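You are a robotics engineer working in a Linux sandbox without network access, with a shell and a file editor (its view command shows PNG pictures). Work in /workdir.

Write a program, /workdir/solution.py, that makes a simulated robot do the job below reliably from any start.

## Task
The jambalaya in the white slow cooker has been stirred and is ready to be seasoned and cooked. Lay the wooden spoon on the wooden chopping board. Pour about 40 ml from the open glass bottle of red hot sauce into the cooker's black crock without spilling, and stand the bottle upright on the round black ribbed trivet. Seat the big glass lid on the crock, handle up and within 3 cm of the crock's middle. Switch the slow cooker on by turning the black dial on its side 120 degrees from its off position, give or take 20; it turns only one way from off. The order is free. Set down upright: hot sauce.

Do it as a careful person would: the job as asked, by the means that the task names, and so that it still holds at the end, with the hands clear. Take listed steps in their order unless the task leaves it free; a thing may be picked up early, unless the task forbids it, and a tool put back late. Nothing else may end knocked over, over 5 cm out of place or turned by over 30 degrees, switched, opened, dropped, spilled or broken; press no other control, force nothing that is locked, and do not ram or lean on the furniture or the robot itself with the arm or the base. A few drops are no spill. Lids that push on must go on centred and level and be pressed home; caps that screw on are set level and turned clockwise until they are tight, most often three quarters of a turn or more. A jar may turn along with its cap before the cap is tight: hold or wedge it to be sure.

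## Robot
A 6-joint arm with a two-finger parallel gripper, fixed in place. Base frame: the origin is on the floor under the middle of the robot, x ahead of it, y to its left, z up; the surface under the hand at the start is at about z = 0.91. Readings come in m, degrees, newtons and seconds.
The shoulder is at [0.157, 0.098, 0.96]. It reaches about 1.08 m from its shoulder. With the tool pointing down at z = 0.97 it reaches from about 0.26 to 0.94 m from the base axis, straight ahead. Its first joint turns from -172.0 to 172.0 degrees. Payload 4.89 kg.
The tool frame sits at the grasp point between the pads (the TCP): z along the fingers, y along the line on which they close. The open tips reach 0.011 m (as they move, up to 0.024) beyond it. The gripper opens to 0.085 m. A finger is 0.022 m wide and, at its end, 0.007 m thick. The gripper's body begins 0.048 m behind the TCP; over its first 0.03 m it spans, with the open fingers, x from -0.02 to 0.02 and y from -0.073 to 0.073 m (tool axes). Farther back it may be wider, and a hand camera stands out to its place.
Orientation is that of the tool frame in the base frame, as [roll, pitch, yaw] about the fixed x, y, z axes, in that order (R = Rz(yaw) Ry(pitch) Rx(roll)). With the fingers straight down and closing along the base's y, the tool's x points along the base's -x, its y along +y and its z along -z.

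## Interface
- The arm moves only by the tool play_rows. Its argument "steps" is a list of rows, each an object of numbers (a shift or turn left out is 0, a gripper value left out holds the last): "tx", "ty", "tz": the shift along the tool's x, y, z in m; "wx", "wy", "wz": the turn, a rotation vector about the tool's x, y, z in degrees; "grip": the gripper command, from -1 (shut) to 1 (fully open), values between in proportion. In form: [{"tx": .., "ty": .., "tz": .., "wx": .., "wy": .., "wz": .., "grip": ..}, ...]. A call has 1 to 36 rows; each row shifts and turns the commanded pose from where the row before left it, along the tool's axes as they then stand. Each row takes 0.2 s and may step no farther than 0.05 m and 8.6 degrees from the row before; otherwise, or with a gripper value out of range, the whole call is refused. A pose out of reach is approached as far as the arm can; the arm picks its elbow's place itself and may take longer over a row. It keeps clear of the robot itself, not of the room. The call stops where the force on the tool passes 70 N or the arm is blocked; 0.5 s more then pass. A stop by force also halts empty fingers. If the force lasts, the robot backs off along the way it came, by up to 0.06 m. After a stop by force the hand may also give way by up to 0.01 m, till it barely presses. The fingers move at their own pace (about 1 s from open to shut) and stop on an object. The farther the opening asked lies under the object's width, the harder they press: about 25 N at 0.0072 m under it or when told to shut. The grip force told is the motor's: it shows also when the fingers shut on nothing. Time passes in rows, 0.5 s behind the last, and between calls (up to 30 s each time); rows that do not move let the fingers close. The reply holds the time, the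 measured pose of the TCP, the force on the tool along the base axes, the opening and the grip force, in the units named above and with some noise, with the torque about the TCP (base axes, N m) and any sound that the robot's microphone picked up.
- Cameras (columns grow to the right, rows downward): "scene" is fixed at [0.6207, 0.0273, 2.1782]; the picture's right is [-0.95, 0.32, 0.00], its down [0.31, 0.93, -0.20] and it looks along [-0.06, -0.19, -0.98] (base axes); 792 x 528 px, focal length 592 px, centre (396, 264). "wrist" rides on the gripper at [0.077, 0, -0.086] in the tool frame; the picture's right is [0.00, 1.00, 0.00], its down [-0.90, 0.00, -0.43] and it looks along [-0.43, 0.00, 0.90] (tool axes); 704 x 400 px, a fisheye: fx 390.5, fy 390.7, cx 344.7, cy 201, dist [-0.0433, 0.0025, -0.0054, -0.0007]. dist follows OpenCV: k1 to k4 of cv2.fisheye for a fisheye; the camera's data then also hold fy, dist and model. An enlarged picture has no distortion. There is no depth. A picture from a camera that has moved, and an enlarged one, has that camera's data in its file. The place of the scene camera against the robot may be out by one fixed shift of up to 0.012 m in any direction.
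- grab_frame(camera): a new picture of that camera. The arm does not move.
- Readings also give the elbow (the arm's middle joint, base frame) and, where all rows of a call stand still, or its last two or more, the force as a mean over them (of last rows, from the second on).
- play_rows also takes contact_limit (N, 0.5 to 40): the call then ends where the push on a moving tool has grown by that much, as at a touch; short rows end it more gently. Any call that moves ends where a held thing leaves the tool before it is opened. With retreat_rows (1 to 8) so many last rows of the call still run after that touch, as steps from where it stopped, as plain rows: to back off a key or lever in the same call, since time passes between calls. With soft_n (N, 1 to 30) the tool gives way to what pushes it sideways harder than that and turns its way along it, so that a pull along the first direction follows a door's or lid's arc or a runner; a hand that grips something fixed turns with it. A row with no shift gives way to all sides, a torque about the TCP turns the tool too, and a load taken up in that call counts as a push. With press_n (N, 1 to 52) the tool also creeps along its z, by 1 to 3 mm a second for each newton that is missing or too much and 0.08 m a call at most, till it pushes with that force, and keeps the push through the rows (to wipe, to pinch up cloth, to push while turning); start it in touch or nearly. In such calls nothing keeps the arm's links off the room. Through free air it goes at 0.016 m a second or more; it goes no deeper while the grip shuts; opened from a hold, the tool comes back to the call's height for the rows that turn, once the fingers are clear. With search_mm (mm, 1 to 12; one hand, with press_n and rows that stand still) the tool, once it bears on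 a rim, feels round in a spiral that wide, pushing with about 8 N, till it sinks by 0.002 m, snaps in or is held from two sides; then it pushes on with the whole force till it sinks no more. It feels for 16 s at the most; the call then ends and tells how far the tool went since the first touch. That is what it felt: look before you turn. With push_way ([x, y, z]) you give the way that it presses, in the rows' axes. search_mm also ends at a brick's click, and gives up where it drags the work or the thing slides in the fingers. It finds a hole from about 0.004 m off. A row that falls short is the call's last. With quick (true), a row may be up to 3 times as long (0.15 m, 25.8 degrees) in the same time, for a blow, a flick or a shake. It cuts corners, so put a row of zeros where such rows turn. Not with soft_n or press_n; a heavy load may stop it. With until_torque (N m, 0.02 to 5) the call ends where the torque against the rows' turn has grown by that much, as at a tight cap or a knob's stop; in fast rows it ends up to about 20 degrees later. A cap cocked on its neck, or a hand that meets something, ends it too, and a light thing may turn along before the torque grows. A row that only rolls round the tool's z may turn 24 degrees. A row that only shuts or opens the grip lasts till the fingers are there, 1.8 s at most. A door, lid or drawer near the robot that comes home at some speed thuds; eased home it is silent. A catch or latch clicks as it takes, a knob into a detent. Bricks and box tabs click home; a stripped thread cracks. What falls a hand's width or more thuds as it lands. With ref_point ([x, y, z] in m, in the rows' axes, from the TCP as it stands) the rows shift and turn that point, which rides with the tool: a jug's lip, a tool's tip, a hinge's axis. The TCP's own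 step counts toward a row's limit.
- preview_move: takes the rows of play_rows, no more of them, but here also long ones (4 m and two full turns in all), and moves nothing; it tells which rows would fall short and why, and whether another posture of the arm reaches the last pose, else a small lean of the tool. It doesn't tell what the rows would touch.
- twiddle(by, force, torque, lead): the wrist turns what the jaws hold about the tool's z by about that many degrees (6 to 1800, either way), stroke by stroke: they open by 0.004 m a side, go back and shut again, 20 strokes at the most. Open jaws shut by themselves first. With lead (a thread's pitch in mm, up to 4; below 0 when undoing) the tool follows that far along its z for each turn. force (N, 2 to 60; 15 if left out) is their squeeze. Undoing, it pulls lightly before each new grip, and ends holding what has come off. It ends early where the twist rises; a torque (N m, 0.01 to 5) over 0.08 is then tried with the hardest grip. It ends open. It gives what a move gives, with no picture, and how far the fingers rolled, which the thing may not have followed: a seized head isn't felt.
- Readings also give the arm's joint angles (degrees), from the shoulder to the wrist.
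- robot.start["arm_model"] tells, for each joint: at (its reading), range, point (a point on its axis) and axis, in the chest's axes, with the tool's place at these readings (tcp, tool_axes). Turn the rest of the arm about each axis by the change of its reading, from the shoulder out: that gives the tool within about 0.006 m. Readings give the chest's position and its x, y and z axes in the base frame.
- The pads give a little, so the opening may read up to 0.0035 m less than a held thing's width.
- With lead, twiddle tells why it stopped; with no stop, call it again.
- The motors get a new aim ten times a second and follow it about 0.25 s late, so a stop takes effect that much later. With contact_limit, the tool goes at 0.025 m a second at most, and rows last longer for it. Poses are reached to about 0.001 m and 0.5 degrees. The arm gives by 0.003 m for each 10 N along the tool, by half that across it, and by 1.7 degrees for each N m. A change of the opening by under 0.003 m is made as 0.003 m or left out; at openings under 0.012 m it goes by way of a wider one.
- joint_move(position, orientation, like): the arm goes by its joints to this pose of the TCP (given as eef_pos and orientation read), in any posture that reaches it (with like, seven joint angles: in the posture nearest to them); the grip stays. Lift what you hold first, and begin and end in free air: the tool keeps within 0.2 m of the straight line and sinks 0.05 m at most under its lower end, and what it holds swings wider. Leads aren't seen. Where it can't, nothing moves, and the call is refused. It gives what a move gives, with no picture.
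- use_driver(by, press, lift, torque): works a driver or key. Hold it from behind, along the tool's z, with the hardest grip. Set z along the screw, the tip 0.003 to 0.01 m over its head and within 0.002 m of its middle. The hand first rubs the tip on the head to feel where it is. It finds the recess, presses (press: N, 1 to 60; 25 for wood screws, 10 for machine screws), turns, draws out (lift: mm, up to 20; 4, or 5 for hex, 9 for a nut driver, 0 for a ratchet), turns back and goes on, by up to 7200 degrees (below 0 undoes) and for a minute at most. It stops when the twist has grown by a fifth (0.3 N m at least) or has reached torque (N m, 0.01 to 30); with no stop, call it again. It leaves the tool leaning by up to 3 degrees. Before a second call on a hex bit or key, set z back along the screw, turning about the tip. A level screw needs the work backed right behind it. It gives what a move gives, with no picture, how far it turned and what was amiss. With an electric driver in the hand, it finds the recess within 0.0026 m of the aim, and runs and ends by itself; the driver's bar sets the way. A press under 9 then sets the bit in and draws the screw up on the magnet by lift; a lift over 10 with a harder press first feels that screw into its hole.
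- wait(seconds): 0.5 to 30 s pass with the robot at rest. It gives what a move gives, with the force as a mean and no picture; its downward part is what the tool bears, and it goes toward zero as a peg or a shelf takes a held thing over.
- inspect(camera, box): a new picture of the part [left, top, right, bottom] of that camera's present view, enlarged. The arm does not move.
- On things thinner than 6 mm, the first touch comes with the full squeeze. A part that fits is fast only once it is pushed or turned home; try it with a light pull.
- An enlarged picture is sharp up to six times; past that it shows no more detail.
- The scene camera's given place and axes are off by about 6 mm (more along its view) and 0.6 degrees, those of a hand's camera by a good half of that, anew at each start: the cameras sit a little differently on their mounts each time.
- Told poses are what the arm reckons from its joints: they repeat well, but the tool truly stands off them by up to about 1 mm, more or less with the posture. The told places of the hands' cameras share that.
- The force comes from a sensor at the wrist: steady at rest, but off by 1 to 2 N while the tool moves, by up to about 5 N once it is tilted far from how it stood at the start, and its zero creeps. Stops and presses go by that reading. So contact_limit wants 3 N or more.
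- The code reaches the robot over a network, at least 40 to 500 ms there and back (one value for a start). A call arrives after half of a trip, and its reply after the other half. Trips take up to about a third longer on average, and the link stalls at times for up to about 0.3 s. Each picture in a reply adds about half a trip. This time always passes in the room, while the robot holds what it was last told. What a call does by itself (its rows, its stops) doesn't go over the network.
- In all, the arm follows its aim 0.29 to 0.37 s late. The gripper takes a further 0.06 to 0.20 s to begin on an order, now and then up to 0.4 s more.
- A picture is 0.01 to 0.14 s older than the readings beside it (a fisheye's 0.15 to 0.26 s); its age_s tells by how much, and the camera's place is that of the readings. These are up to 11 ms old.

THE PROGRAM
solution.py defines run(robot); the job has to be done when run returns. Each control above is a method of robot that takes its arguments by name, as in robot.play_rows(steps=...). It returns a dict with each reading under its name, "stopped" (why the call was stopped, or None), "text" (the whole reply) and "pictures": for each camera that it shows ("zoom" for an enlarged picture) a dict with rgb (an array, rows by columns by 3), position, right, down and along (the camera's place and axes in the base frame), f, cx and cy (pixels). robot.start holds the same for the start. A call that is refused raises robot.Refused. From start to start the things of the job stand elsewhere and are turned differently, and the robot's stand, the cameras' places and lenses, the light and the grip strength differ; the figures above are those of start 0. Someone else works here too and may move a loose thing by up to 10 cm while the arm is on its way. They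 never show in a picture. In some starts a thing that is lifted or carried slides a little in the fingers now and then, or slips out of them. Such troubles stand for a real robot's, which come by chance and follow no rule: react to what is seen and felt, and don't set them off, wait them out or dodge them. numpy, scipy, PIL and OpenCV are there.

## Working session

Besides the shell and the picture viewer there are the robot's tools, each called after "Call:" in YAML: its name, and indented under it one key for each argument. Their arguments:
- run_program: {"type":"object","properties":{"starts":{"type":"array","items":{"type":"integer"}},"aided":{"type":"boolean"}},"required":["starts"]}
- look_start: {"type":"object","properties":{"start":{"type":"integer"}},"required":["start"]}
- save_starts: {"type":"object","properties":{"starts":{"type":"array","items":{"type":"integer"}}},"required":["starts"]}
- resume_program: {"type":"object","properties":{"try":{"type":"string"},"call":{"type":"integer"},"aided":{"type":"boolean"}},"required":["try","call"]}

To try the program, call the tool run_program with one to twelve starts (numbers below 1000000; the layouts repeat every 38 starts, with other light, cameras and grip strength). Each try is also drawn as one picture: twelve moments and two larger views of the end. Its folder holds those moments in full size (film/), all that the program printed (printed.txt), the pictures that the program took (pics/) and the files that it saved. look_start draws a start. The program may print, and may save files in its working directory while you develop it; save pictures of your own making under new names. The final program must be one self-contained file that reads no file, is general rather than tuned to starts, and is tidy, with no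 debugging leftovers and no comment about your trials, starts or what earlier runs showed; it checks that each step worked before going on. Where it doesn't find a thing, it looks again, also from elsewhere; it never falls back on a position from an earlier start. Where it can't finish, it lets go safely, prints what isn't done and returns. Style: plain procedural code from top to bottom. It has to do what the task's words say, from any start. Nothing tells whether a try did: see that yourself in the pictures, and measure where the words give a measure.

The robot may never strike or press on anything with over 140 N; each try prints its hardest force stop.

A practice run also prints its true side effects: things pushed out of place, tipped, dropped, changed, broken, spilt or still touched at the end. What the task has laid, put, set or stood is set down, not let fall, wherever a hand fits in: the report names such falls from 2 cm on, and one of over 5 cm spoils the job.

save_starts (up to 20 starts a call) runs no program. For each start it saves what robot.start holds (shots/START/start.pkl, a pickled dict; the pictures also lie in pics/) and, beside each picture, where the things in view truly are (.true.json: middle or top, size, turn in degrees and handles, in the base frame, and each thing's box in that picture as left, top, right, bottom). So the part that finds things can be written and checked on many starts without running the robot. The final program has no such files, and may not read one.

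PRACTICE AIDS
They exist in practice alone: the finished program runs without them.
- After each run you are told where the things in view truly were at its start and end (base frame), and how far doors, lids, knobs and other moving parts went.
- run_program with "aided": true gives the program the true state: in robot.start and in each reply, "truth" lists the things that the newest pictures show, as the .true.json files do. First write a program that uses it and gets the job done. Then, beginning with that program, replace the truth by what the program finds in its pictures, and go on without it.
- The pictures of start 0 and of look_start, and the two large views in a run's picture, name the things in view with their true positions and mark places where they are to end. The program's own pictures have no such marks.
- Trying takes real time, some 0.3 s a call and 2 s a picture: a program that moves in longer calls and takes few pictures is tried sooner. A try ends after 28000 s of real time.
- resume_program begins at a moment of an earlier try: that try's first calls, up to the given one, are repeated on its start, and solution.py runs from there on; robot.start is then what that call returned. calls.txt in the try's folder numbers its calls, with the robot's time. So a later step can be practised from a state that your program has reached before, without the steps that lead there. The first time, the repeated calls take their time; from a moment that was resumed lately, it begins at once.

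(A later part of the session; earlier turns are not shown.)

View /workdir/view/a.png

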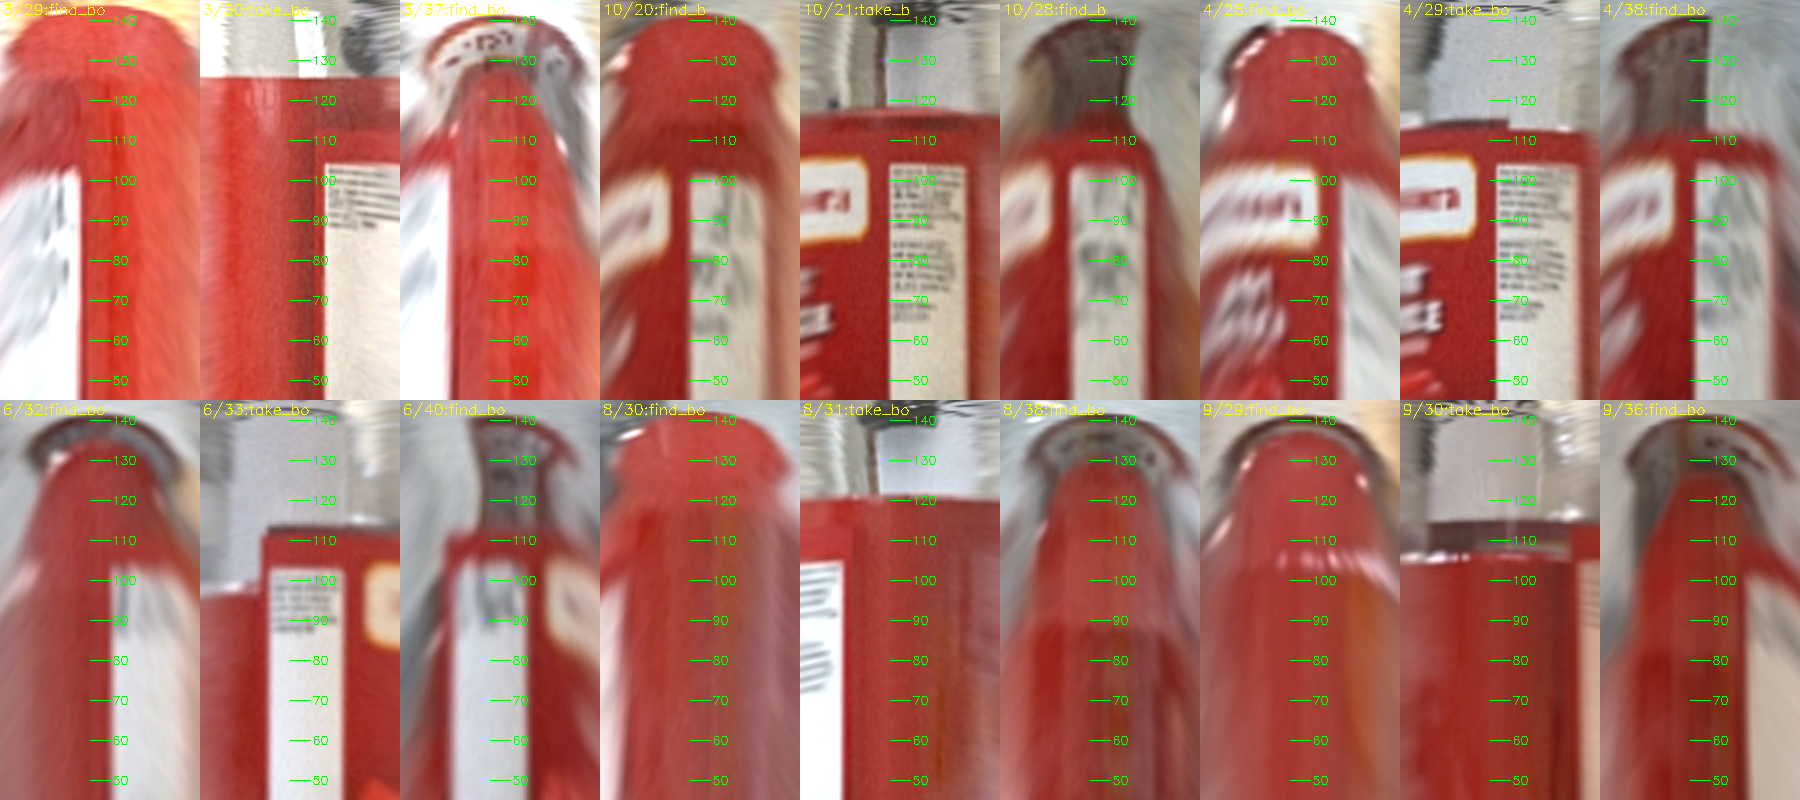

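```bash
cd /workdir && cat dev/mk.sh && wc -l src/* && cat src/a_base.py src/b_cam.py
```

```text
#!/bin/sh
# mk.sh [dev]
cd /workdir; cat src/[a-y]_*.py > solution.py
[ "$1" = dev ] && cat dev/spy.py >> solution.py
python -c "import ast;ast.parse(open('solution.py').read())"; wc solution.py
  334 src/a_base.py
   67 src/b_cam.py
  183 src/c_shapes.py
  105 src/d_look.py
  124 src/e_hand.py
   97 src/f_pour.py
   99 src/g_dial.py
   80 src/h_steps.py
 1089 total
"""Season and start the slow cooker: spoon onto the board, 40 ml of hot sauce into the crock,
bottle onto the trivet, lid onto the crock, dial to 120 degrees.

Lengths are in metres, angles in degrees, volumes in ml. A pose is a pair (position, rotation).
"""
from itertools import product
from types import SimpleNamespace

import cv2
import numpy as np
from scipy import ndimage
from scipy.spatial.transform import Rotation

DOSE, DIAL_TURN = 40, 120

UP = np.array([0.0, 0.0, 1.0])
COUNTER = 0.91

# The arm and its hand.
SHOULDER = np.array([0.06, 0.0, 0.96])
UPPER_ARM, FOREARM, WRIST_SIDE, WRIST_LINK, HAND = 0.425, 0.392, 0.134, 0.1, 0.242
JOINT_RANGE = np.array([[-170, 170], [-95, 112], [2, 164], [-66, 273], [0, 170], [-175, 175]])
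MAST_FOOT, MAST_HEAD = np.array([-0.09, -0.185, 0.8]), np.array([0.0, -0.185, 1.56])
FULL_OPENING = 0.085
CAMERA_PLACE, CAMERA_PITCH = np.array([0.077, 0.0, -0.086]), 25.5
HAND_BALLS = np.array([[0.08, 0, -0.09, 0.022], [-0.045, 0, -0.095, 0.022], [0, 0, -0.07, 0.03],
                       [0, 0.05, -0.06, 0.024], [0, -0.05, -0.06, 0.024]])
FINGER_BALLS = np.array([[0, 0.04, 0, 0.02], [0, -0.04, 0, 0.02]])

# The things, with heights above the counter.
CROCK_RADIUS, CROCK_TOP, LID_SEAT = 0.135, 0.2, 0.187
COOKER_RADIUS, DIAL_HEIGHT, DIAL_RADIUS = 0.127, 0.068, 0.0225
BOARD_LENGTH, BOARD_WIDTH, BOARD_TOP = 0.37, 0.27, 0.01
TRIVET_RADIUS, TRIVET_TOP = 0.09, 0.018
LID_RADIUS = 0.115
BOTTLE_RADIUS, BOTTLE_HEIGHT = 0.0225, 0.183
BOTTLE_BORE = np.array([[0.004, 0.0205], [0.097, 0.0205], [0.133, 0.008], [BOTTLE_HEIGHT, 0.008]])  # height, radius
GRIP_WIDTHS = {"spoon": (0.004, 0.034), "bottle": (0.042, 0.048), "lid": (0.009, 0.02)}


class Failed(Exception):
    """A step could not be done."""


class NoRoom(Failed):
    """The arm cannot get to a pose."""


# ---------------------------------------------------------------- geometry

def unit(v):
    return np.asarray(v, float) / np.linalg.norm(v)


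def heading(angle):
    a = np.radians(angle)
    return np.stack([np.cos(a), np.sin(a), np.zeros_like(a)], -1)


def angle_of(v):
    return np.degrees(np.arctan2(v[1], v[0]))


def bearing(point):
    """The direction from the arm's first axis to a point."""
    return angle_of(point - SHOULDER)


def wrap(angle, period=360):
    return (angle + period / 2) % period - period / 2


def turn(axis, angle):
    return Rotation.from_rotvec(np.multiply.outer(angle, unit(axis)), degrees=True).as_matrix()


def turn_between(a, b):
    """The rotation vector, in base axes, that takes rotation a to rotation b."""
    return Rotation.from_matrix(b @ a.T).as_rotvec(degrees=True)


def axes(z, x):
    z = unit(z)
    x = unit(x - (x @ z) * z)
    return np.column_stack([x, np.cross(z, x), z])


def pointing(direction, dip):
    """The tool pointing along a compass direction and down by dip, its camera below or behind."""
    return turn(UP, direction) @ turn([0, 1, 0], 90 + dip)


def shifted(pose, shift):
    return pose[0] + shift, pose[1]


def compose(pose, inner):
    return pose[0] + pose[1] @ inner[0], pose[1] @ inner[1]


def inverse(pose):
    return -pose[1].T @ pose[0], pose[1].T


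def standing(place, yaw=0.0):
    """The pose of an upright thing."""
    return np.asarray(place, float), turn(UP, yaw)


def apart(a, b):
    return np.hypot(*(a[:2] - b[:2]))


# ---------------------------------------------------------------- the arm's model

def arm_links(q):
    """The tool's pose at joint angles q, and the points and axes along the arm."""
    a = np.radians(q)
    out, side = heading(q[0]), heading(q[0] + 90)
    wrist_lean = a[1] + a[2] - a[3] + np.pi / 2
    upper, fore, link, across = (np.sin(x) * out + np.cos(x) * UP for x in
                                 (a[1], a[1] + a[2], wrist_lean, wrist_lean + np.pi / 2))
    elbow = SHOULDER + UPPER_ARM * upper
    wrist1 = elbow + FOREARM * fore
    wrist2 = wrist1 + WRIST_SIDE * side
    wrist3 = wrist2 + WRIST_LINK * link
    z = across * np.sin(a[4]) + side * np.cos(a[4])
    x = -link * np.cos(a[5]) - np.cross(z, link) * np.sin(a[5])
    return (wrist3 + HAND * z, axes(z, x)), (elbow, wrist1, wrist2, wrist3, side, link)


def joints_for(pose):
    """The joint angles, elbow up, that give this pose; None if it is out of reach."""
    x, z = pose[1][:, 0], pose[1][:, 2]
    wrist = pose[0] - HAND * z - SHOULDER
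    radius = np.hypot(wrist[0], wrist[1])
    if radius <= WRIST_SIDE:
        return None
    q1 = angle_of(wrist) - np.degrees(np.arcsin(WRIST_SIDE / radius))
    out, side = heading(q1), heading(q1 + 90)
    link = unit(np.cross(z, side))
    far, high = (wrist - WRIST_LINK * link) @ out, (wrist - WRIST_LINK * link)[2]
    bend = (far ** 2 + high ** 2 - UPPER_ARM ** 2 - FOREARM ** 2) / (2 * UPPER_ARM * FOREARM)
    if abs(bend) > 1:
        return None
    q3 = np.arccos(bend)
    q2 = np.arctan2(far, high) - np.arctan2(FOREARM * np.sin(q3), UPPER_ARM + FOREARM * bend)
    q4 = q2 + q3 + np.pi / 2 - np.arctan2(link @ out, link[2])
    q6 = np.arctan2(np.cross(-link, x) @ z, -link @ x)
    q = np.array([q1, *np.degrees([q2, q3, q4, np.arccos(z @ side), q6])])
    q[3] = wrap(q[3] - 104) + 104
    return q


def balls_along(a, b, radius, count=6):
    return np.column_stack([np.linspace(a, b, count), np.full(count, radius)])


def gap_to_rod(balls, a, b, radius):
    along = np.clip((balls[:, :3] - a) @ (b - a) / ((b - a) @ (b - a)), 0, 1)
    return (np.linalg.norm(balls[:, :3] - a - along[:, None] * (b - a), axis=1) - balls[:, 3]).min() - radius


def gap_to_post(balls, place, radius, top):
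    beside = np.hypot(*(balls[:, :2] - place[:2]).T) - radius
    above = balls[:, 2] - place[2] - top
    outside = np.hypot(np.maximum(beside, 0), np.maximum(above, 0))
    return (outside + np.minimum(np.maximum(beside, above), 0) - balls[:, 3]).min()


def obstacles(job, without=()):
    """The known things as upright posts: (place, radius, height)."""
    posts = {"crock": [(0, CROCK_RADIUS, CROCK_TOP), (0.13, 0.045, CROCK_TOP), (-0.13, 0.045, CROCK_TOP)],
             "bottle": [(0, BOTTLE_RADIUS, 0.12), (0, 0.014, BOTTLE_HEIGHT)],
             "lid": [(0, LID_RADIUS, 0.02), (0, 0.035, 0.08)],
             "trivet": [(0, TRIVET_RADIUS, TRIVET_TOP)], "board": [(0, 0.18, BOARD_TOP)]}
    return [(place + along * rotation[:, 0], radius, top) for name, (place, rotation) in job.things.items()
            if name != job.holding and name not in without for along, radius, top in posts.get(name, [])]


def clearance(job, q, without=(), tips=True):
    """The least room left at joint angles q: to the things, the counter and the arm itself.
    Nearness to the end of a joint's range counts too, 3 degrees as 0.01 m.
    With tips False, the fingers and their load are meant to be close to things."""
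    if q is None:
        return -1.0
    (tcp, rotation), (elbow, wrist1, wrist2, wrist3, side, link) = arm_links(q)
    z = rotation[:, 2]
    wrist = np.vstack([balls_along(wrist1 - 0.025 * side, wrist2, 0.043),
                       balls_along(wrist2 - 0.025 * link, wrist3, 0.043),
                       balls_along(wrist3 - 0.025 * z, tcp - 0.11 * z, 0.041)])
    hand = np.vstack([HAND_BALLS, FINGER_BALLS, job.load])
    hand = np.column_stack([tcp + hand[:, :3] @ rotation.T, hand[:, 3]])
    outer = np.vstack([wrist, hand])
    exposed = np.vstack([balls_along(elbow, wrist1, 0.043, 12), wrist, hand if tips else hand[:len(HAND_BALLS)]])
    gaps = [gap_to_rod(outer, SHOULDER + 0.138 * side, elbow + 0.138 * side, 0.06),
            gap_to_rod(outer, SHOULDER - 0.2 * UP, SHOULDER + 0.02 * UP, 0.07),
            gap_to_rod(hand, elbow, wrist1, 0.043), (exposed[:, 2] - exposed[:, 3]).min() - COUNTER,
            gap_to_rod(exposed, MAST_FOOT, MAST_FOOT + 0.8 * UP, 0.035),
            gap_to_rod(exposed, MAST_HEAD - 0.08 * heading(90), MAST_HEAD + 0.08 * heading(90), 0.09),
            min((q - JOINT_RANGE[:, 0]).min(), (JOINT_RANGE[:, 1] - q).min(), q[2] - 12, q[4] - 12) / 300]
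    return min(gaps + [gap_to_post(exposed, *post) for post in obstacles(job, without)])


def roomiest(job, options, enough=0.03, least=0.005, **how):
    """Of some options, each a list of poses, the first with enough room, or else the roomiest."""
    best, most = None, least
    for poses in options:
        room = min(clearance(job, joints_for(pose), **how) for pose in poses)
        if room >= enough:
            return poses
        if room > most:
            best, most = poses, room
    if best is None:
        raise NoRoom("the arm has no room there")
    return best


# ---------------------------------------------------------------- moving

def tool_pose(job):
    return np.array(job.now["eef_pos"]), Rotation.from_euler("xyz", job.now["orientation"], degrees=True).as_matrix()


def straight(a, b, step=0.025, swing=5.0):
    spin = turn_between(a[1], b[1])
    count = int(np.ceil(max(np.linalg.norm(b[0] - a[0]) / step, np.linalg.norm(spin) / swing, 1)))
    return [(a[0] + (b[0] - a[0]) * s, Rotation.from_rotvec(spin * s, degrees=True).as_matrix() @ a[1])
            for s in np.arange(1, count + 1) / count]


def rows_through(poses):
    """The rows, each in the tool's own axes, that lead from the first pose through the others."""
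    fine = poses[:1]
    for pose in poses[1:]:
        fine += straight(fine[-1], pose, 0.049, 8.4)
    steps = ([*a[1].T @ (b[0] - a[0]), *a[1].T @ turn_between(a[1], b[1])] for a, b in zip(fine, fine[1:]))
    return [dict(zip(("tx", "ty", "tz", "wx", "wy", "wz"), map(float, step))) for step in steps]


def well_held(job):
    least, most = GRIP_WIDTHS[job.holding]
    return least < job.now["opening"] < most


def follow(job, poses, **options):
    """Take the tool through poses. Returns why it did not get to the last, or None."""
    rows, held = rows_through([tool_pose(job)] + poses), job.holding and well_held(job)
    for first in range(0, len(rows), 36):
        job.now = job.robot.play_rows(steps=rows[first:first + 36], **options)
        if held and not well_held(job):
            raise Failed(f"the {job.holding} slipped")
        if job.now["stopped"]:
            return job.now["stopped"]
    return "out of reach" if np.linalg.norm(tool_pose(job)[0] - poses[-1][0]) > 0.015 else None


def move(job, pose, step=0.025, swing=5.0, **options):
    return follow(job, straight(tool_pose(job), pose, step, swing), **options)


def pause(job, seconds=0.5):
    job.now = job.robot.wait(seconds=seconds)


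def set_opening(job, width):
    grip = float(np.clip(2 * width / FULL_OPENING - 1, -1, 1))
    job.now = job.robot.play_rows(steps=[{"grip": grip}, {}])


def joint_route(stations, step):
    """Joint angles from station to station, in steps no longer than about step at the tool."""
    route = []
    for a, b in zip(stations, stations[1:]):
        poses = [arm_links(q)[0] for q in np.linspace(a, b, 9)]
        length = 8 * max(max(np.linalg.norm(d[0] - c[0]), np.linalg.norm(turn_between(c[1], d[1])) / 200)
                         for c, d in zip(poses, poses[1:]))
        count = int(np.ceil(max(length, np.abs(b - a).max() / 240, step) / step))
        route += list(np.linspace(a, b, count + 1)[1:])
    return route


def level_route(stations, step):
    """Poses from station to station, swung round the arm's first axis so that a load stays level."""
    route = []
    for a, b in zip(stations, stations[1:]):
        radii = np.array([apart(a[0], SHOULDER), apart(b[0], SHOULDER)])
        sweep = bearing(b[0]) - bearing(a[0])
        own = turn_between(a[1], turn(UP, -sweep) @ b[1])
        length = np.linalg.norm([np.radians(sweep) * radii.max(), radii[1] - radii[0], b[0][2] - a[0][2]])
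        count = int(np.ceil(max(length, (np.linalg.norm(own) + abs(sweep)) / 200, step) / step))
        for s in np.arange(1, count + 1) / count:
            place = SHOULDER + heading(bearing(a[0]) + s * sweep) * (radii[0] + s * (radii[1] - radii[0]))
            place[2] = a[0][2] + s * (b[0][2] - a[0][2])
            route.append((place, turn(UP, s * sweep) @ Rotation.from_rotvec(s * own, degrees=True).as_matrix() @ a[1]))
    return route


def raised(pose, height, inward):
    """The pose brought up to a height and drawn in toward the arm's first axis."""
    radius = apart(pose[0], SHOULDER)
    shift = heading(bearing(pose[0])) * (np.clip(radius, 0.55 - inward, 0.55 + inward) - radius)
    return shifted(pose, shift + UP * max(height - pose[0][2], 0))


def travel(job, goal):
    """Go to a pose through free air, clear of everything known, and high above the counter if it is far."""
    start = tool_pose(job)
    ends = min(clearance(job, joints_for(start)), clearance(job, joints_for(goal)))
    options = [[start, raised(start, height, inward), raised(goal, height, inward), goal]
               for height in COUNTER + np.array([0.27, 0.34, 0.42]) for inward in (0.4, 0.15, 0.05)]
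    options.insert(0 if apart(start[0], goal[0]) < 0.15 else len(options), [start, goal])
    best, most = None, min(ends - 0.005, 0.005)
    for stations in options:
        if job.holding:
            poses = level_route(stations, 0.02)
            route = [joints_for(pose) for pose in poses]
        elif all(joints_for(pose) is not None for pose in stations):
            route = joint_route([joints_for(pose) for pose in stations], 0.035)
            poses = [arm_links(q)[0] for q in route]
        else:
            continue
        if any(q is None for q in route) or np.abs(np.diff([joints_for(start)] + route, axis=0)).max() > 30:
            continue
        room = min(clearance(job, q) for q in route)
        if room > most:
            best, most = poses, room
        if room >= min(ends - 0.002, 0.04):
            break
    if best is None:
        raise NoRoom("there is no clear way for the arm")
    stop = follow(job, best)
    if stop:
        raise Failed(f"the arm did not get through ({stop})")


# ---------------------------------------------------------------- pictures

def project(picture, points):
    """The pixel places of points in the base frame; NaN for points behind the camera."""
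    offset = np.asarray(points) - picture["position"]
    x, y, z = offset @ picture["right"], offset @ picture["down"], offset @ picture["along"]
    scale = 1 / np.where(z > 0.01, z, np.nan)
    if picture.get("model") == "fisheye":
        radius = np.hypot(x, y) + 1e-9
        angle = np.arctan(radius * scale)
        scale = angle * np.polyval([*picture["dist"][::-1], 1], angle ** 2) / radius
    return np.stack([picture["cx"] + picture["f"] * x * scale - 0.5,
                     picture["cy"] + picture.get("fy", picture["f"]) * y * scale - 0.5], -1)


def robot_balls(job):
    """Balls that cover the robot as it stands, its fingers and what they hold."""
    (tcp, rotation), (elbow, wrist1, wrist2, wrist3, side, link) = arm_links(np.delete(job.now["joint angles"], 2))
    pad = job.now["opening"] / 2 + 0.007
    hand = [job.load, HAND_BALLS]
    for sign in (1, -1):
        hand += [balls_along([0, sign * pad, 0.022 - 0.27 * pad], [0, sign * (pad + 0.004), -0.03], 0.0145, 8),
                 balls_along([0, sign * (pad + 0.008), -0.03], [0, sign * 0.055, -0.06], 0.019)]
    hand = np.vstack(hand)
    return np.vstack([np.column_stack([tcp + hand[:, :3] @ rotation.T, hand[:, 3]]),
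                      [[0, 0, 0.74, 0.22]], balls_along(SHOULDER - 0.15 * UP, SHOULDER, 0.085),
                      balls_along(SHOULDER, SHOULDER + 0.15 * side, 0.08),
                      balls_along(SHOULDER + 0.138 * side, elbow + 0.138 * side, 0.06, 12),
                      balls_along(elbow + 0.15 * side, elbow, 0.075), balls_along(elbow, wrist1, 0.05, 12),
                      balls_along(wrist1 - 0.025 * side, wrist2, 0.052), balls_along(wrist2 - 0.025 * link, wrist3, 0.052),
                      balls_along(wrist3 - 0.025 * rotation[:, 2], tcp - 0.11 * rotation[:, 2], 0.05),
                      balls_along(MAST_FOOT, MAST_FOOT + 0.8 * UP, 0.04, 25),
                      balls_along(MAST_HEAD - 0.08 * heading(90), MAST_HEAD + 0.08 * heading(90), 0.09)])


def masked(picture, balls):
    """The picture with the given balls blanked out of its maps."""
    hidden = np.zeros(picture["rgb"].shape[:2], np.uint8)
    distances = np.linalg.norm(balls[:, :3] - picture["position"], axis=1)
    for (u, v), distance, radius in zip(project(picture, balls[:, :3]), distances, balls[:, 3]):
        if distance > 1.3 * radius and abs(u) + abs(v) < 5000:
            cv2.circle(hidden, (int(u), int(v)), int(picture["f"] * np.arcsin(radius / distance)), 1, -1)
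    return {**picture, "maps": {name: np.where(hidden, np.float32("nan"), values) for name, values in picture["maps"].items()}}


def with_maps(picture):
    """The picture with maps of how dark, wooden and red each pixel is beside the pale counter, from -1 to 1.
    The maps "shade" and "dim" are for great and slight differences of brightness between two places."""
    rgb = cv2.GaussianBlur(picture["rgb"].astype(np.float32), (0, 0), 0.7)
    paleness = 2 * rgb.min(axis=2) - rgb.max(axis=2)
    pale = np.median(rgb[paleness >= 0.65 * np.percentile(paleness.clip(0), 97)], axis=0)
    r, g, b = np.moveaxis(np.log((rgb + 4) / (pale + 4)), 2, 0)
    light = (r + g + b) / 3
    maps = {"dark": cv2.morphologyEx((np.log(0.52) - light) / 0.45, cv2.MORPH_CLOSE, np.ones((5, 5))),
            "wood": np.minimum(np.minimum(g - b - 0.22, 0.45 + g - b - 1.2 * (r - g)) / 0.13, (r - np.log(0.3)) / 0.3),
            "red": (r - g - np.maximum(g - b, 0) - 0.2) / 0.2}
    maps = {name: np.clip(values, -1, 1) for name, values in maps.items()}
    maps["red"][ndimage.binary_erosion(ndimage.binary_fill_holes(maps["red"] > 0))] = 1  # A label's print counts as red.
    return {**picture, "maps": {**maps, "shade": -light / 0.4, "dim": -(r + g) / 0.16, "tint": r - (g + b) / 2}}


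def sample(picture, name, points):
    """A map's values at points in the base frame; NaN where they cannot be seen."""
    u, v = np.moveaxis(np.nan_to_num(project(picture, points), nan=-9), -1, 0)
    return ndimage.map_coordinates(picture["maps"][name], [v, u], order=1, cval=np.nan)
```

```bash
cd /workdir && cat src/c_shapes.py src/d_look.py
```

```text
# ---------------------------------------------------------------- what the things look like
# A shape is a list of terms (weight, map, inner, outer), with probe points in the thing's own axes.
# The map should be high at the inner points and low at the outer ones; either may be None.

def across(points, normals, gaps):
    """Pairs of probes on the two sides of an outline, at several gaps from it."""
    reach = np.reshape(gaps, (-1, 1, 1)) * np.broadcast_to(normals, np.shape(points))
    return (points - reach).reshape(-1, 3), (points + reach).reshape(-1, 3)


def arc(radius, height, count, middle=0, span=360):
    return radius * heading(middle + span * ((np.arange(count) + 0.5) / count - 0.5)) + height * UP


def rim(radius, height, gaps, count=24, middle=0, span=360):
    return across(arc(radius, height, count, middle, span), arc(1, 0, count, middle, span), gaps)


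def sides(stations, gaps):
    """Probes across the two sides of an outline that is given as rows of (x, half width, z)."""
    stations = np.asarray(stations, float)
    normals = np.repeat([[0, 1, 0], [0, -1, 0]], len(stations), axis=0)
    return across(np.vstack([stations, stations * [1, -1, 1]]), normals, gaps)


def ends(x, ys, z, gaps):
    """Probes across the two ends of an outline."""
    points = np.array([[sign * x, y, z] for sign in (1, -1) for y in ys])
    return across(points, np.sign(points) * [1, 0, 0], gaps)


def crock_shape():
    handles = np.vstack([arc(r, h, 3, a, 20) for a in (0, 180) for r, h in ((0.143, 0.195), (0.165, 0.135))])
    return [(0.7, "dark", *rim(CROCK_RADIUS, 0.193, [0.0015, 0.004, 0.009, 0.018, 0.035])),
            (0.1, "dark", arc(0.118, 0.195, 12), None), (0.05, "red", arc(0.06, 0.17, 12), None),
            (0.1, "dark", handles, None), (0.05, "red", None, arc(0.16, 0.193, 12))]


def spoon_shape(against):
    """The bowl lies toward +x."""
    x = np.linspace(-0.14, 0.14, 15)
    half = np.interp(x, [-0.15, 0, 0.04, 0.07, 0.1, 0.12, 0.15], [0.0105, 0.0095, 0.0135, 0.025, 0.029, 0.0275, 0.013])
    spine = np.column_stack([x, 0 * x, 0 * x + 0.005])
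    outline = spine + np.outer(half, [0, 1, 0])
    return [(0.45, against, *sides(outline, [0.002, 0.005, 0.009])),
            (0.25, against, np.vstack([spine, spine]), sides(outline, [0.016])[1]),
            (0.15, against, *ends(0.15, [-0.004, 0.004], 0.005, [0.003, 0.008, 0.016])), (0.15, "wood", spine, None)]


def board_shape():
    gaps, x = [0.006, 0.016, 0.03], np.linspace(-0.15, 0.15, 8)
    face = np.array([[a, b, BOARD_TOP] for a in x[::2] + 0.02 for b in (-0.07, 0, 0.07)])
    return [(0.45, "wood", *sides([[a, BOARD_WIDTH / 2 - 0.004, BOARD_TOP] for a in x], gaps)), (0.1, "wood", face, None),
            (0.45, "wood", *ends(BOARD_LENGTH / 2 - 0.004, np.linspace(-0.1, 0.1, 6), BOARD_TOP, gaps))]


def trivet_shape():
    face = np.vstack([arc(0.03, TRIVET_TOP, 5), arc(0.06, TRIVET_TOP, 11)])
    return [(0.85, "dark", *rim(TRIVET_RADIUS, 0.014, [0.003, 0.008, 0.016])), (0.1, "dark", face, None),
            (0.05, "red", None, face)]


def bottle_shape():
    """The camera stands toward +x. The body is red from foot to label, and the clear neck wears a red ring."""
    gaps = [0.0015, 0.004, 0.008]
    wall = [[0, 0.022, h] for h in (0.005, 0.01, 0.014, 0.03, 0.045, 0.06, 0.075, 0.083)]
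    body = np.vstack([arc(0.02, h, 3, 0, 120) for h in (0.008, 0.03, 0.055, 0.08)])
    return [(0.4, "red", *sides(wall, gaps)), (0.1, "red", body, None),
            (0.25, "red", *across(arc(0.02, 0.003, 7, 0, 120), arc(0.7, -0.7, 7, 0, 120), gaps)),
            (0.1, "red", arc(0.02, 0.07, 5, 0, 120), arc(0.008, 0.145, 5, 0, 120)),
            (0.15, "red", arc(0.0125, 0.167, 7, 0, 160), None)]


def lid_shape():
    """The dark plate under the handle, and the faint rim."""
    rim_points = arc(LID_RADIUS - 0.002, 0.004, 36)
    return [(0.6, "dark", *rim(0.034, 0.031, [0.002, 0.005, 0.011, 0.02], 16)),
            (0.15, "dim", rim_points, arc(LID_RADIUS + 0.01, 0.0, 36)),
            (0.15, "dim", rim_points, arc(LID_RADIUS - 0.012, 0.009, 36)),
            (0.1, "dark", None, np.vstack([arc(0.065, 0.025, 12), arc(0.09, 0.015, 12)]))]


def seated_lid_shape():
    """On the black crock, the lid's steel rim is a bright ring."""
    ring = arc(0.112, 0.006, 36)
    return [(0.25, "shade", arc(0.112 + gap, 0.006, 36), ring) for gap in (-0.011, -0.006, 0.006, 0.011)]


def handle_shape():
    """The lid's handle is an arch that spans along x."""
    spokes = heading(np.linspace(15, 165, 25))[:, [0, 2, 1]]
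    arch = 0.045 * UP + 0.026 * spokes
    return [(1.0, "dark", np.vstack([arch + 0.003 * way for way in (spokes, -spokes, heading(90), heading(-90))]), None)]


def dial_shape():
    """In the dial's axes: z points out of the cooker and x up. A dark display lies just below the dial."""
    return [(0.5, "dark", *rim(0.025, 0.003, [0.0007, 0.002, 0.005], 24, 0, 270)),
            (0.35, "shade", *rim(0.025, 0.003, [0.005, 0.012], 24, 0, 250)), (0.15, "dark", arc(0.012, 0.015, 10), None)]


def wet_foot_shape():
    """The end of the sauce in a tipped bottle, between the directions x and y."""
    return [(1.0, "red", *across(arc(0.0205, 0.004, 9, 50, 60), -UP, [0.0007, 0.002, 0.004, 0.008]))]


def fingers_shape():
    """The ends and inner edges of the open pads, in the tool's axes."""
    gaps, half = [0.0006, 0.0015, 0.003], FULL_OPENING / 2
    tips = [[x, sign * (half + y), 0.009] for sign in (1, -1)
            for x, y in ((0.011, 0.005), (0.011, 0.002), (0.007, 0), (0.002, 0), (-0.003, 0), (-0.008, 0))]
    edges = [[-0.011, sign * half, z] for sign in (1, -1) for z in np.linspace(-0.015, 0.006, 6)]
    return [(0.5, "dark", *across(tips, [0, 0, 1], gaps)), (0.5, "dark", *across(edges, [-1, 0, 0], gaps))]


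def shape_of(name, place):
    on_crock = place[2] > COUNTER + CROCK_TOP / 2
    if name == "spoon":
        return spoon_shape("wood" if on_crock else "dim")
    if name == "lid":
        return seated_lid_shape() if on_crock else lid_shape()
    return {"crock": crock_shape, "board": board_shape, "trivet": trivet_shape, "bottle": bottle_shape}[name]()


# ---------------------------------------------------------------- finding

def likeness(picture, shape, places, rotations):
    """For each pose, how much the picture looks like the shape there (up to 1), and the share in view."""
    total, seen = 0, 0
    for weight, name, inner, outer in shape:
        value = np.mean([sign * sample(picture, name, places[:, None] + points @ np.swapaxes(rotations, -1, -2))
                         for sign, points in ((1, inner), (-1, outer)) if points is not None], axis=0)
        total = total + weight * np.nan_to_num(np.clip(value, -1, 1)).mean(axis=1)
        seen = seen + weight * np.isfinite(value).mean(axis=1)
    return total / np.sqrt(np.maximum(seen, 0.01)), seen


def refine(picture, shape, pose, shifts, turns=(), spread=1):
    """Shift and turn a pose till the shape fits best: first by up to spread of the given steps, then by ever less."""
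    ways = np.array([[*shift, 0, 0, 0] for shift in shifts] + [[0, 0, 0, *spin] for spin in turns])
    size = 1.0
    for _ in range(25):
        steps = (np.indices([2 * spread + 1] * len(ways)).reshape(len(ways), -1).T + spread) % (2 * spread + 1) - spread
        moves = size * steps @ ways
        places, rotations = pose[0] + moves[:, :3], Rotation.from_rotvec(moves[:, 3:], degrees=True).as_matrix() @ pose[1]
        scores, seen = likeness(picture, shape, places, rotations)
        best, spread = scores.argmax(), 1
        pose = places[best], rotations[best]
        size *= 0.5 if best == 0 else 0.9
        if size < 0.05:
            break
    return SimpleNamespace(pose=pose, place=pose[0], score=scores[best], seen=seen[best])


def in_frame(picture, points, margin):
    size = np.array(picture["rgb"].shape[1::-1])
    return (np.abs(project(picture, points) / size - 0.5) < 0.5 + margin).all(axis=-1)


def search(picture, name, middle, reach, keep=3):
    """The best fits of an upright thing within reach of a place and at its height, best first."""
    step, yaws = {"crock": (0.025, range(0, 180, 30)), "spoon": (0.012, range(0, 360, 8)),
                  "board": (0.035, range(0, 180, 20)), "trivet": (0.02, None), "bottle": (0.01, None),
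                  "lid": (0.007, None)}[name]
    shape = shape_of(name, middle)
    places = np.mgrid[-reach:reach + step:step, -reach:reach + step:step, 0:1].reshape(3, -1).T
    places = middle + places[np.linalg.norm(places, axis=1) <= reach + step]
    places = places[(np.hypot(*(places - SHOULDER)[:, :2].T) > 0.2) & in_frame(picture, places, 0.1)]
    if not len(places):
        return []
    facing = angle_of((picture["position"] - places).T)
    turnings = [np.full(len(places), yaw) for yaw in yaws] if yaws else [facing]
    scores = np.array([likeness(picture, shape, places, turn(UP, turning))[0] for turning in turnings])
    fits = []
    for _ in range(keep):
        k, best = np.unravel_index(scores.argmax(), scores.shape)
        shifts = step / 2 * heading(facing[best] + np.array([0, 90]))
        turns = [UP * yaws.step / 2] if yaws else []
        fits.append(refine(picture, shape, standing(places[best], turnings[k][best]), shifts, turns))
        scores[:, np.linalg.norm(places - places[best], axis=1) < 0.05] = -9
    return sorted(fits, key=lambda fit: -fit.score)


def handle_direction(picture, place):
    """Which way the handle of the lid spans, from the part of it that shows beyond its dark plate."""
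    plate = place + np.vstack([arc(radius, 0.03, 30) for radius in (0.01, 0.02, 0.03)])
    picture = masked(picture, np.column_stack([plate, np.full(len(plate), 0.007)]))
    yaws = np.arange(0, 180, 2)
    scores, seen = likeness(picture, handle_shape(), np.tile(place, (len(yaws), 1)), turn(UP, yaws))
    return yaws[ndimage.gaussian_filter1d(scores * np.sqrt(seen), 2, mode="wrap").argmax()]


# ---------------------------------------------------------------- looking

def look(job, camera="wrist", box=None):
    """A new picture with its maps. Whenever the hand camera sees the open fingers, they tell how it sits on its mount."""
    pause(job)
    reply = job.robot.inspect(camera=camera, box=box) if box else job.robot.grab_frame(camera=camera)
    picture = with_maps(reply["pictures"]["zoom" if box else camera])
    if camera == "wrist":
        tool = tool_pose(job)
        if job.now["opening"] > FULL_OPENING - 0.001:
            fit = refine(picture, fingers_shape(), tool, 0.002 * tool[1].T, spread=5)
            if fit.score > job.mount_score:
                job.mount, job.mount_score = tool[1].T @ (tool[0] - fit.place), fit.score
        picture["position"] = picture["position"] + tool[1] @ job.mount
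    return picture


def scene_guesses(job, name, picture):
    """The places within the arm's reach where the scene camera sees the like of a thing, likeliest first."""
    hidden = [robot_balls(job)]
    if "crock" in job.things and name != "crock":
        hidden.append(balls_along(job.things["crock"][0] + 0.12 * UP, job.things["crock"][0] + 0.17 * UP, 0.15, 2))
    reach = 0.95 if name in ("crock", "board") else 0.82
    fits = search(masked(picture, np.vstack(hidden)), name, SHOULDER * [1, 1, 0] + COUNTER * UP, reach, keep=5)
    return [fit.pose for fit in fits if fit.score > 0.2]


def guesses(job, name):
    """Where to look for a thing: where it was, where the scene camera sees its like, and then all round."""
    if name in job.things:
        yield job.things[name]
    if name == "spoon":
        yield shifted(job.things["crock"], CROCK_TOP * UP)
    yield from scene_guesses(job, name, look(job, "scene"))
    for radius in (0.65, 0.38):
        for angle in (0, -35, -70, 35, 70):
            yield standing(SHOULDER * [1, 1, 0] + COUNTER * UP + radius * heading(angle))


def viewpoint(job, name, place):
    """A pose, well above the counter, from which the hand camera sees a thing at a place; beside whatever is held."""
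    target = place + UP * {"crock": CROCK_TOP, "bottle": 0.06, "lid": 0.04}.get(name, 0)
    steepest = {"bottle": 42, "lid": 42}.get(job.holding or name, 62)
    side = job.side + 30 * ("bottle" in (name, job.holding))
    options = []
    for nearer, flatter, swing, aside in product((0, 0.05), (0, 10), range(-60, 121, 10), (0.6, -0.6) if job.holding else (0,)):
        direction, slope = bearing(target) + swing, steepest - flatter
        distance = (0.44 if name == "board" else 0.37) - nearer
        eye = target - distance * pointing(direction, slope) @ [0, aside, 1]
        rotation = pointing(direction, {None: slope + CAMERA_PITCH, "bottle": job.dip + 30}.get(job.holding, job.dip))
        tcp = eye - rotation @ CAMERA_PLACE
        cramped = max(0.4 - apart(tcp - HAND / 2 * rotation[:, 2], SHOULDER), 0)
        options.append((abs(swing - side) + 1200 * nearer + 6 * flatter + 1000 * cramped, (tcp, rotation)))
    return roomiest(job, [[pose] for _, pose in sorted(options, key=lambda option: option[0])])[0]


def spot(job, name, picture, guess=None):
    """Find a thing in a picture near a guess, or near where it was, and note where it is.
    Returns how far off that was, or None if it is not seen."""
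    place, rotation = guess or job.things[name]
    fits = search(masked(picture, robot_balls(job)), name, place, 0.16)
    if not fits or fits[0].score < 0.42:
        return None
    off = apart(fits[0].place, place)
    if name == "lid":
        job.things[name] = fits[0].place, rotation
    elif name != "crock" or not job.holding or off > 0.015:  # An empty hand gets the better view of the crock.
        job.things[name] = fits[0].pose
    return off


def confirm(job, name, within):
    """Look from here whether a thing is still in its place."""
    off = spot(job, name, look(job))
    if off is None or off > within:
        raise Failed(f"the {name} is no longer where it was")


def find(job, name):
    """Look till a thing is seen near the middle of the hand camera's picture. Returns that picture."""
    for guess in guesses(job, name):
        for _ in range(3):
            try:
                travel(job, viewpoint(job, name, guess[0]))
            except NoRoom:
                break
            picture = look(job)
            off = spot(job, name, picture, guess)
            if off is None:
                break
            if off < 0.05:
                return picture
            guess = job.things[name]
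    raise Failed(f"the {name} was not found")
```

```bash
cd /workdir && cat src/e_hand.py src/f_pour.py
```

```text
# ---------------------------------------------------------------- taking and putting

def load_of(name):
    """Balls that cover a thing, in its own axes."""
    if name == "spoon":
        return np.vstack([balls_along([-0.14, 0, 0], [0.05, 0, 0], 0.016, 16), balls_along([0.07, 0, 0], [0.125, 0, 0], 0.033)])
    if name == "bottle":
        return np.vstack([balls_along(0.01 * UP, 0.11 * UP, 0.025, 11), balls_along(0.13 * UP, 0.175 * UP, 0.015)])
    return np.vstack([np.column_stack([arc(LID_RADIUS - 0.003, 0.004, 48), np.full(48, 0.007)]), [[0, 0, 0.036, 0.036]]])


def grasps(job, name):
    """The ways to grasp a thing, best first, each as the poses by which the hand comes in."""
    place, rotation = job.things[name]
    direction = bearing(place) + wrap(angle_of(rotation[:, 0]) - bearing(place), 180)
    if name == "spoon":
        point = place + 0.02 * rotation[:, 0] + UP * (0.017 if place[2] > COUNTER + CROCK_TOP / 2 else 0.024)
        ways, back, up = [(direction, dip) for dip in (90, 80, 70)], 0.055, 0.14
    elif name == "bottle":
        point = place + 0.083 * UP
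        ways, back, up = [(bearing(place) + swing, 30) for swing in (60, 50, 70, 40, 80, 90, 100, 30, 110, 120)], 0.12, 0.04
    else:
        point = place + 0.066 * UP
        ways, back, up = [(direction + flip, dip) for dip in (70, 80) for flip in (0, 180)], 0.04, 0.11
    options = []
    for direction, dip in ways:
        rotation = pointing(direction, dip)
        above, near = point - back * heading(direction) + up * UP, point - 0.05 * rotation[:, 2]
        grasp = point - 0.005 * (name == "bottle") * heading(direction)
        options.append([(tcp, rotation) for tcp in (above, (above + near) / 2, near, grasp)])
    return options


def approach(job, name):
    """Bring the open fingers round a thing, looking on the way whether it is still there."""
    how = dict(enough=0.025, without=[name, "crock"] if name == "spoon" else [name], tips=False)
    travel(job, roomiest(job, grasps(job, name), **how)[0])
    confirm(job, name, 0.03)
    above, *stages, grasp = roomiest(job, grasps(job, name), **how)
    travel(job, above)
    planned = job.things[name]
    for pose in stages:
        if move(job, pose, 0.015):
            raise Failed(f"the hand met something on its way to the {name}")
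        confirm(job, name, 0.015)
        job.things[name] = planned
    set_opening(job, FULL_OPENING if name == "bottle" else 0.06)
    if move(job, grasp, 0.005, contact_limit=6):
        raise Failed(f"the fingers met the {name} too early")


def take(job, name):
    """Find a thing, grasp it and lift it."""
    picture = find(job, name)
    place = job.things[name][0]
    if name == "lid" and place[2] < COUNTER + CROCK_TOP / 2:
        job.things[name] = standing(place, handle_direction(picture, place))
    approach(job, name)
    set_opening(job, 0)
    tool, balls = tool_pose(job), load_of(name)
    job.holding, job.grip, job.dip = name, compose(inverse(tool), job.things[name]), np.degrees(np.arccos(-tool[1][2, 0]))
    job.load = np.column_stack([job.grip[0] + balls[:, :3] @ job.grip[1].T, balls[:, 3]])
    if not well_held(job):
        raise Failed(f"the fingers did not close on the {name} as they should")
    if move(job, shifted(tool, 0.08 * UP), 0.006):
        raise Failed(f"the {name} did not come up")


def holding_at(job, pose):
    """The tool's pose for what it holds to have this pose."""
    return compose(pose, inverse(job.grip))


def facing(job, place, direction):
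    """The upright pose of the held thing at a place, with the tool pointing along a compass direction."""
    return standing(place, direction + 90 - angle_of(job.grip[1][1]))


def lower(job):
    """Lower the held thing toward its place. Returns whether something came to bear it."""
    goal = shifted(holding_at(job, job.things[job.holding]), -0.008 * UP)
    return bool(move(job, goal, 0.004, contact_limit=10 if job.holding == "lid" else 5))


def let_go(job):
    """Open the fingers and draw back from between things."""
    set_opening(job, FULL_OPENING if job.holding in ("bottle", None) else 0.055)
    job.holding, job.load = None, np.zeros((0, 4))
    tool = tool_pose(job)
    move(job, shifted(tool, -0.09 * tool[1][:, 2]), 0.012)
    set_opening(job, FULL_OPENING)


def put(job, places):
    """Set the held thing down in the first of some poses for which the arm has room."""
    name, origin = job.holding, job.things[job.holding]
    options = [[shifted(holding_at(job, pose), 0.06 * UP), holding_at(job, pose)] for pose in places]
    above, goal = roomiest(job, options, enough=0.025, tips=False)
    travel(job, above)
    if name == "bottle":
        move(job, shifted(goal, 0.03 * UP), 0.01); keep = job.things["trivet"]; spot(job, "trivet", look(job)); job.things["trivet"] = keep
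    job.things[name] = compose(goal, job.grip)
    if not lower(job) or tool_pose(job)[0][2] > goal[0][2] + 0.035:
        job.things[name] = origin
        raise Failed(f"the {name} did not come to rest where it should")
    let_go(job)


def put_back(job):
    """After a mishap, set down what is still held, where it came from or was about to go, and clear the hand."""
    for _ in range(3):
        try:
            if job.holding and job.now["opening"] > 0.003:
                goal = holding_at(job, job.things[job.holding])
                if apart(goal[0], tool_pose(job)[0]) > 0.015:
                    travel(job, shifted(goal, 0.08 * UP))
                lower(job)
            break
        except Failed as trouble:
            print(trouble)
    if job.holding or tool_pose(job)[0][2] < COUNTER + 0.2 or job.now["opening"] < FULL_OPENING - 0.005:
        let_go(job)


# ---------------------------------------------------------------- the sauce

def volume(tilt, level):
    """The sauce in the tipped bottle when its surface is at this level above the middle of the foot."""
    h, t = np.linspace(BOTTLE_BORE[0, 0], BOTTLE_HEIGHT, 360), np.radians(tilt)
    r = np.interp(h, *BOTTLE_BORE.T)
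    y = np.clip((level - h * np.cos(t)) / np.sin(t) / r, -1, 1)
    return 1e6 * (h[-1] - h[0]) * (r * r * (np.pi - np.arccos(y) + y * np.sqrt(1 - y * y))).mean()


def tilt_for(amount, height, below):
    """The tilt at which so much sauce reaches a point at a height in the bottle, so far below its axis."""
    tilts = np.arange(60, 97, 0.1)
    levels = height * np.cos(np.radians(tilts)) - below * np.sin(np.radians(tilts))
    return tilts[np.abs([volume(tilt, level) - amount for tilt, level in zip(tilts, levels)]).argmin()]


def sauce_left(job):
    """How much sauce the tipped bottle holds, from where the bare glass above its label turns from red to clear.
    None if no such edge shows."""
    picture = look(job, box=[145, 0, 545, 400])
    place, rotation = compose(tool_pose(job), job.grip)
    toward = rotation.T @ (picture["position"] - place)
    x, y = rotation @ heading(angle_of(toward)), rotation @ heading(angle_of(toward) + 90)
    foot = np.column_stack([x, -np.sign(y[2]) * y, rotation[:, 2]])
    fit = refine(picture, wet_foot_shape(), (place, foot), [0.002 * rotation[:, 2]], spread=12)
    if fit.score < 0.3:
        raise Failed("the bottle has slid too far in the fingers")
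    place = fit.place
    eye = rotation.T @ (picture["position"] - place)
    wall = np.vstack([arc(np.interp(h, *BOTTLE_BORE.T), h, 120, angle_of(eye), 110) for h in np.linspace(0.095, 0.103, 5)])
    rays = wall[:, None] + (wall - eye)[:, None] * np.linspace(0, 0.5, 100)[:, None]
    inside = np.hypot(rays[..., 0], rays[..., 1]) < np.interp(rays[..., 2], *BOTTLE_BORE.T) + 1e-6
    lowest = np.where(inside, rays @ rotation[2], np.inf).min(axis=1)
    tint = sample(picture, "tint", place + wall @ rotation.T).clip(0, 0.45)
    levels = np.arange(lowest.min() + 0.0015, lowest.max() - 0.0015, 0.00005)
    offsets = (levels[:, None] - lowest[np.isfinite(tint)]) / 0.001
    weights = offsets * np.exp(-offsets ** 2 / 2)
    under, over = (w @ tint[np.isfinite(tint)] / (w.sum(axis=1) + 1e-9) for w in (weights.clip(0), (-weights).clip(0)))
    edge = (under - over).argmax()
    if under[edge] - over[edge] < 0.15:
        return None
    return volume(np.degrees(np.arccos(rotation[2, 2])), levels[edge])


def pouring(job, direction, tilt):
    """The tool's pose with the bottle's mouth over the crock and the bottle tipped about a compass direction."""
    rotation = turn(heading(direction), tilt) @ facing(job, UP, direction + 5)[1]
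    height = CROCK_TOP + 0.09 + 0.2 * max(np.cos(np.radians(tilt)), 0) ** 1.5
    mouth = job.things["crock"][0] + 0.02 * heading(direction + 90) + height * UP
    return holding_at(job, (mouth - BOTTLE_HEIGHT * rotation[:, 2], rotation))


def tip(job, direction, tilt):
    now = np.degrees(np.arccos(np.clip(compose(tool_pose(job), job.grip)[1][2, 2], -1, 1)))
    if follow(job, [pouring(job, direction, t) for t in np.linspace(now, tilt, int(abs(tilt - now) / 3) + 2)[1:]]):
        raise Failed("the bottle could not be tipped")


def gauge(job, direction, expected):
    """Measure the sauce, with the bottle tipped so that it comes up to the shoulder but stays short of the neck."""
    for _ in range(7):
        tip(job, direction, tilt_for(expected, BOTTLE_BORE[2, 0], 0.014))
        pause(job, 1.5)
        left = sauce_left(job)
        if left and abs(left - expected) < 8:
            return left
        expected = left or max(expected - 15, 30)
    raise Failed("the sauce's level cannot be seen")


def pour(job):
    """Pour in rounds, each a little steeper, and measure what is left in the bottle after each."""
    find(job, "crock")
    directions = bearing(job.things["crock"][0]) + np.array([55, 60, 50, 65, 45, 70, 75, 80, 40])
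    options = [[pouring(job, direction, tilt) for tilt in (0, 30, 60, 80, 96)] for direction in directions]
    chosen = roomiest(job, options, enough=0.02)
    direction = next(direction for direction, poses in zip(directions, options) if poses is chosen)
    travel(job, chosen[0])
    try:
        left = gauge(job, direction, 125)
        job.sauce = job.sauce or left
        # The thick sauce stops running while it still stands a little above the lip.
        kept = job.sauce - DOSE - 5
        for _ in range(10):
            job.poured = job.sauce - left
            if job.poured > DOSE - 3:
                return
            tip(job, direction, tilt_for(kept, *BOTTLE_BORE[-1]))
            pause(job, 6)
            left = gauge(job, direction, min(left, kept + 18))
            kept -= 0.85 * (left - job.sauce + DOSE)
        raise Failed("too little sauce comes out")
    finally:
        tip(job, direction, 0)
```

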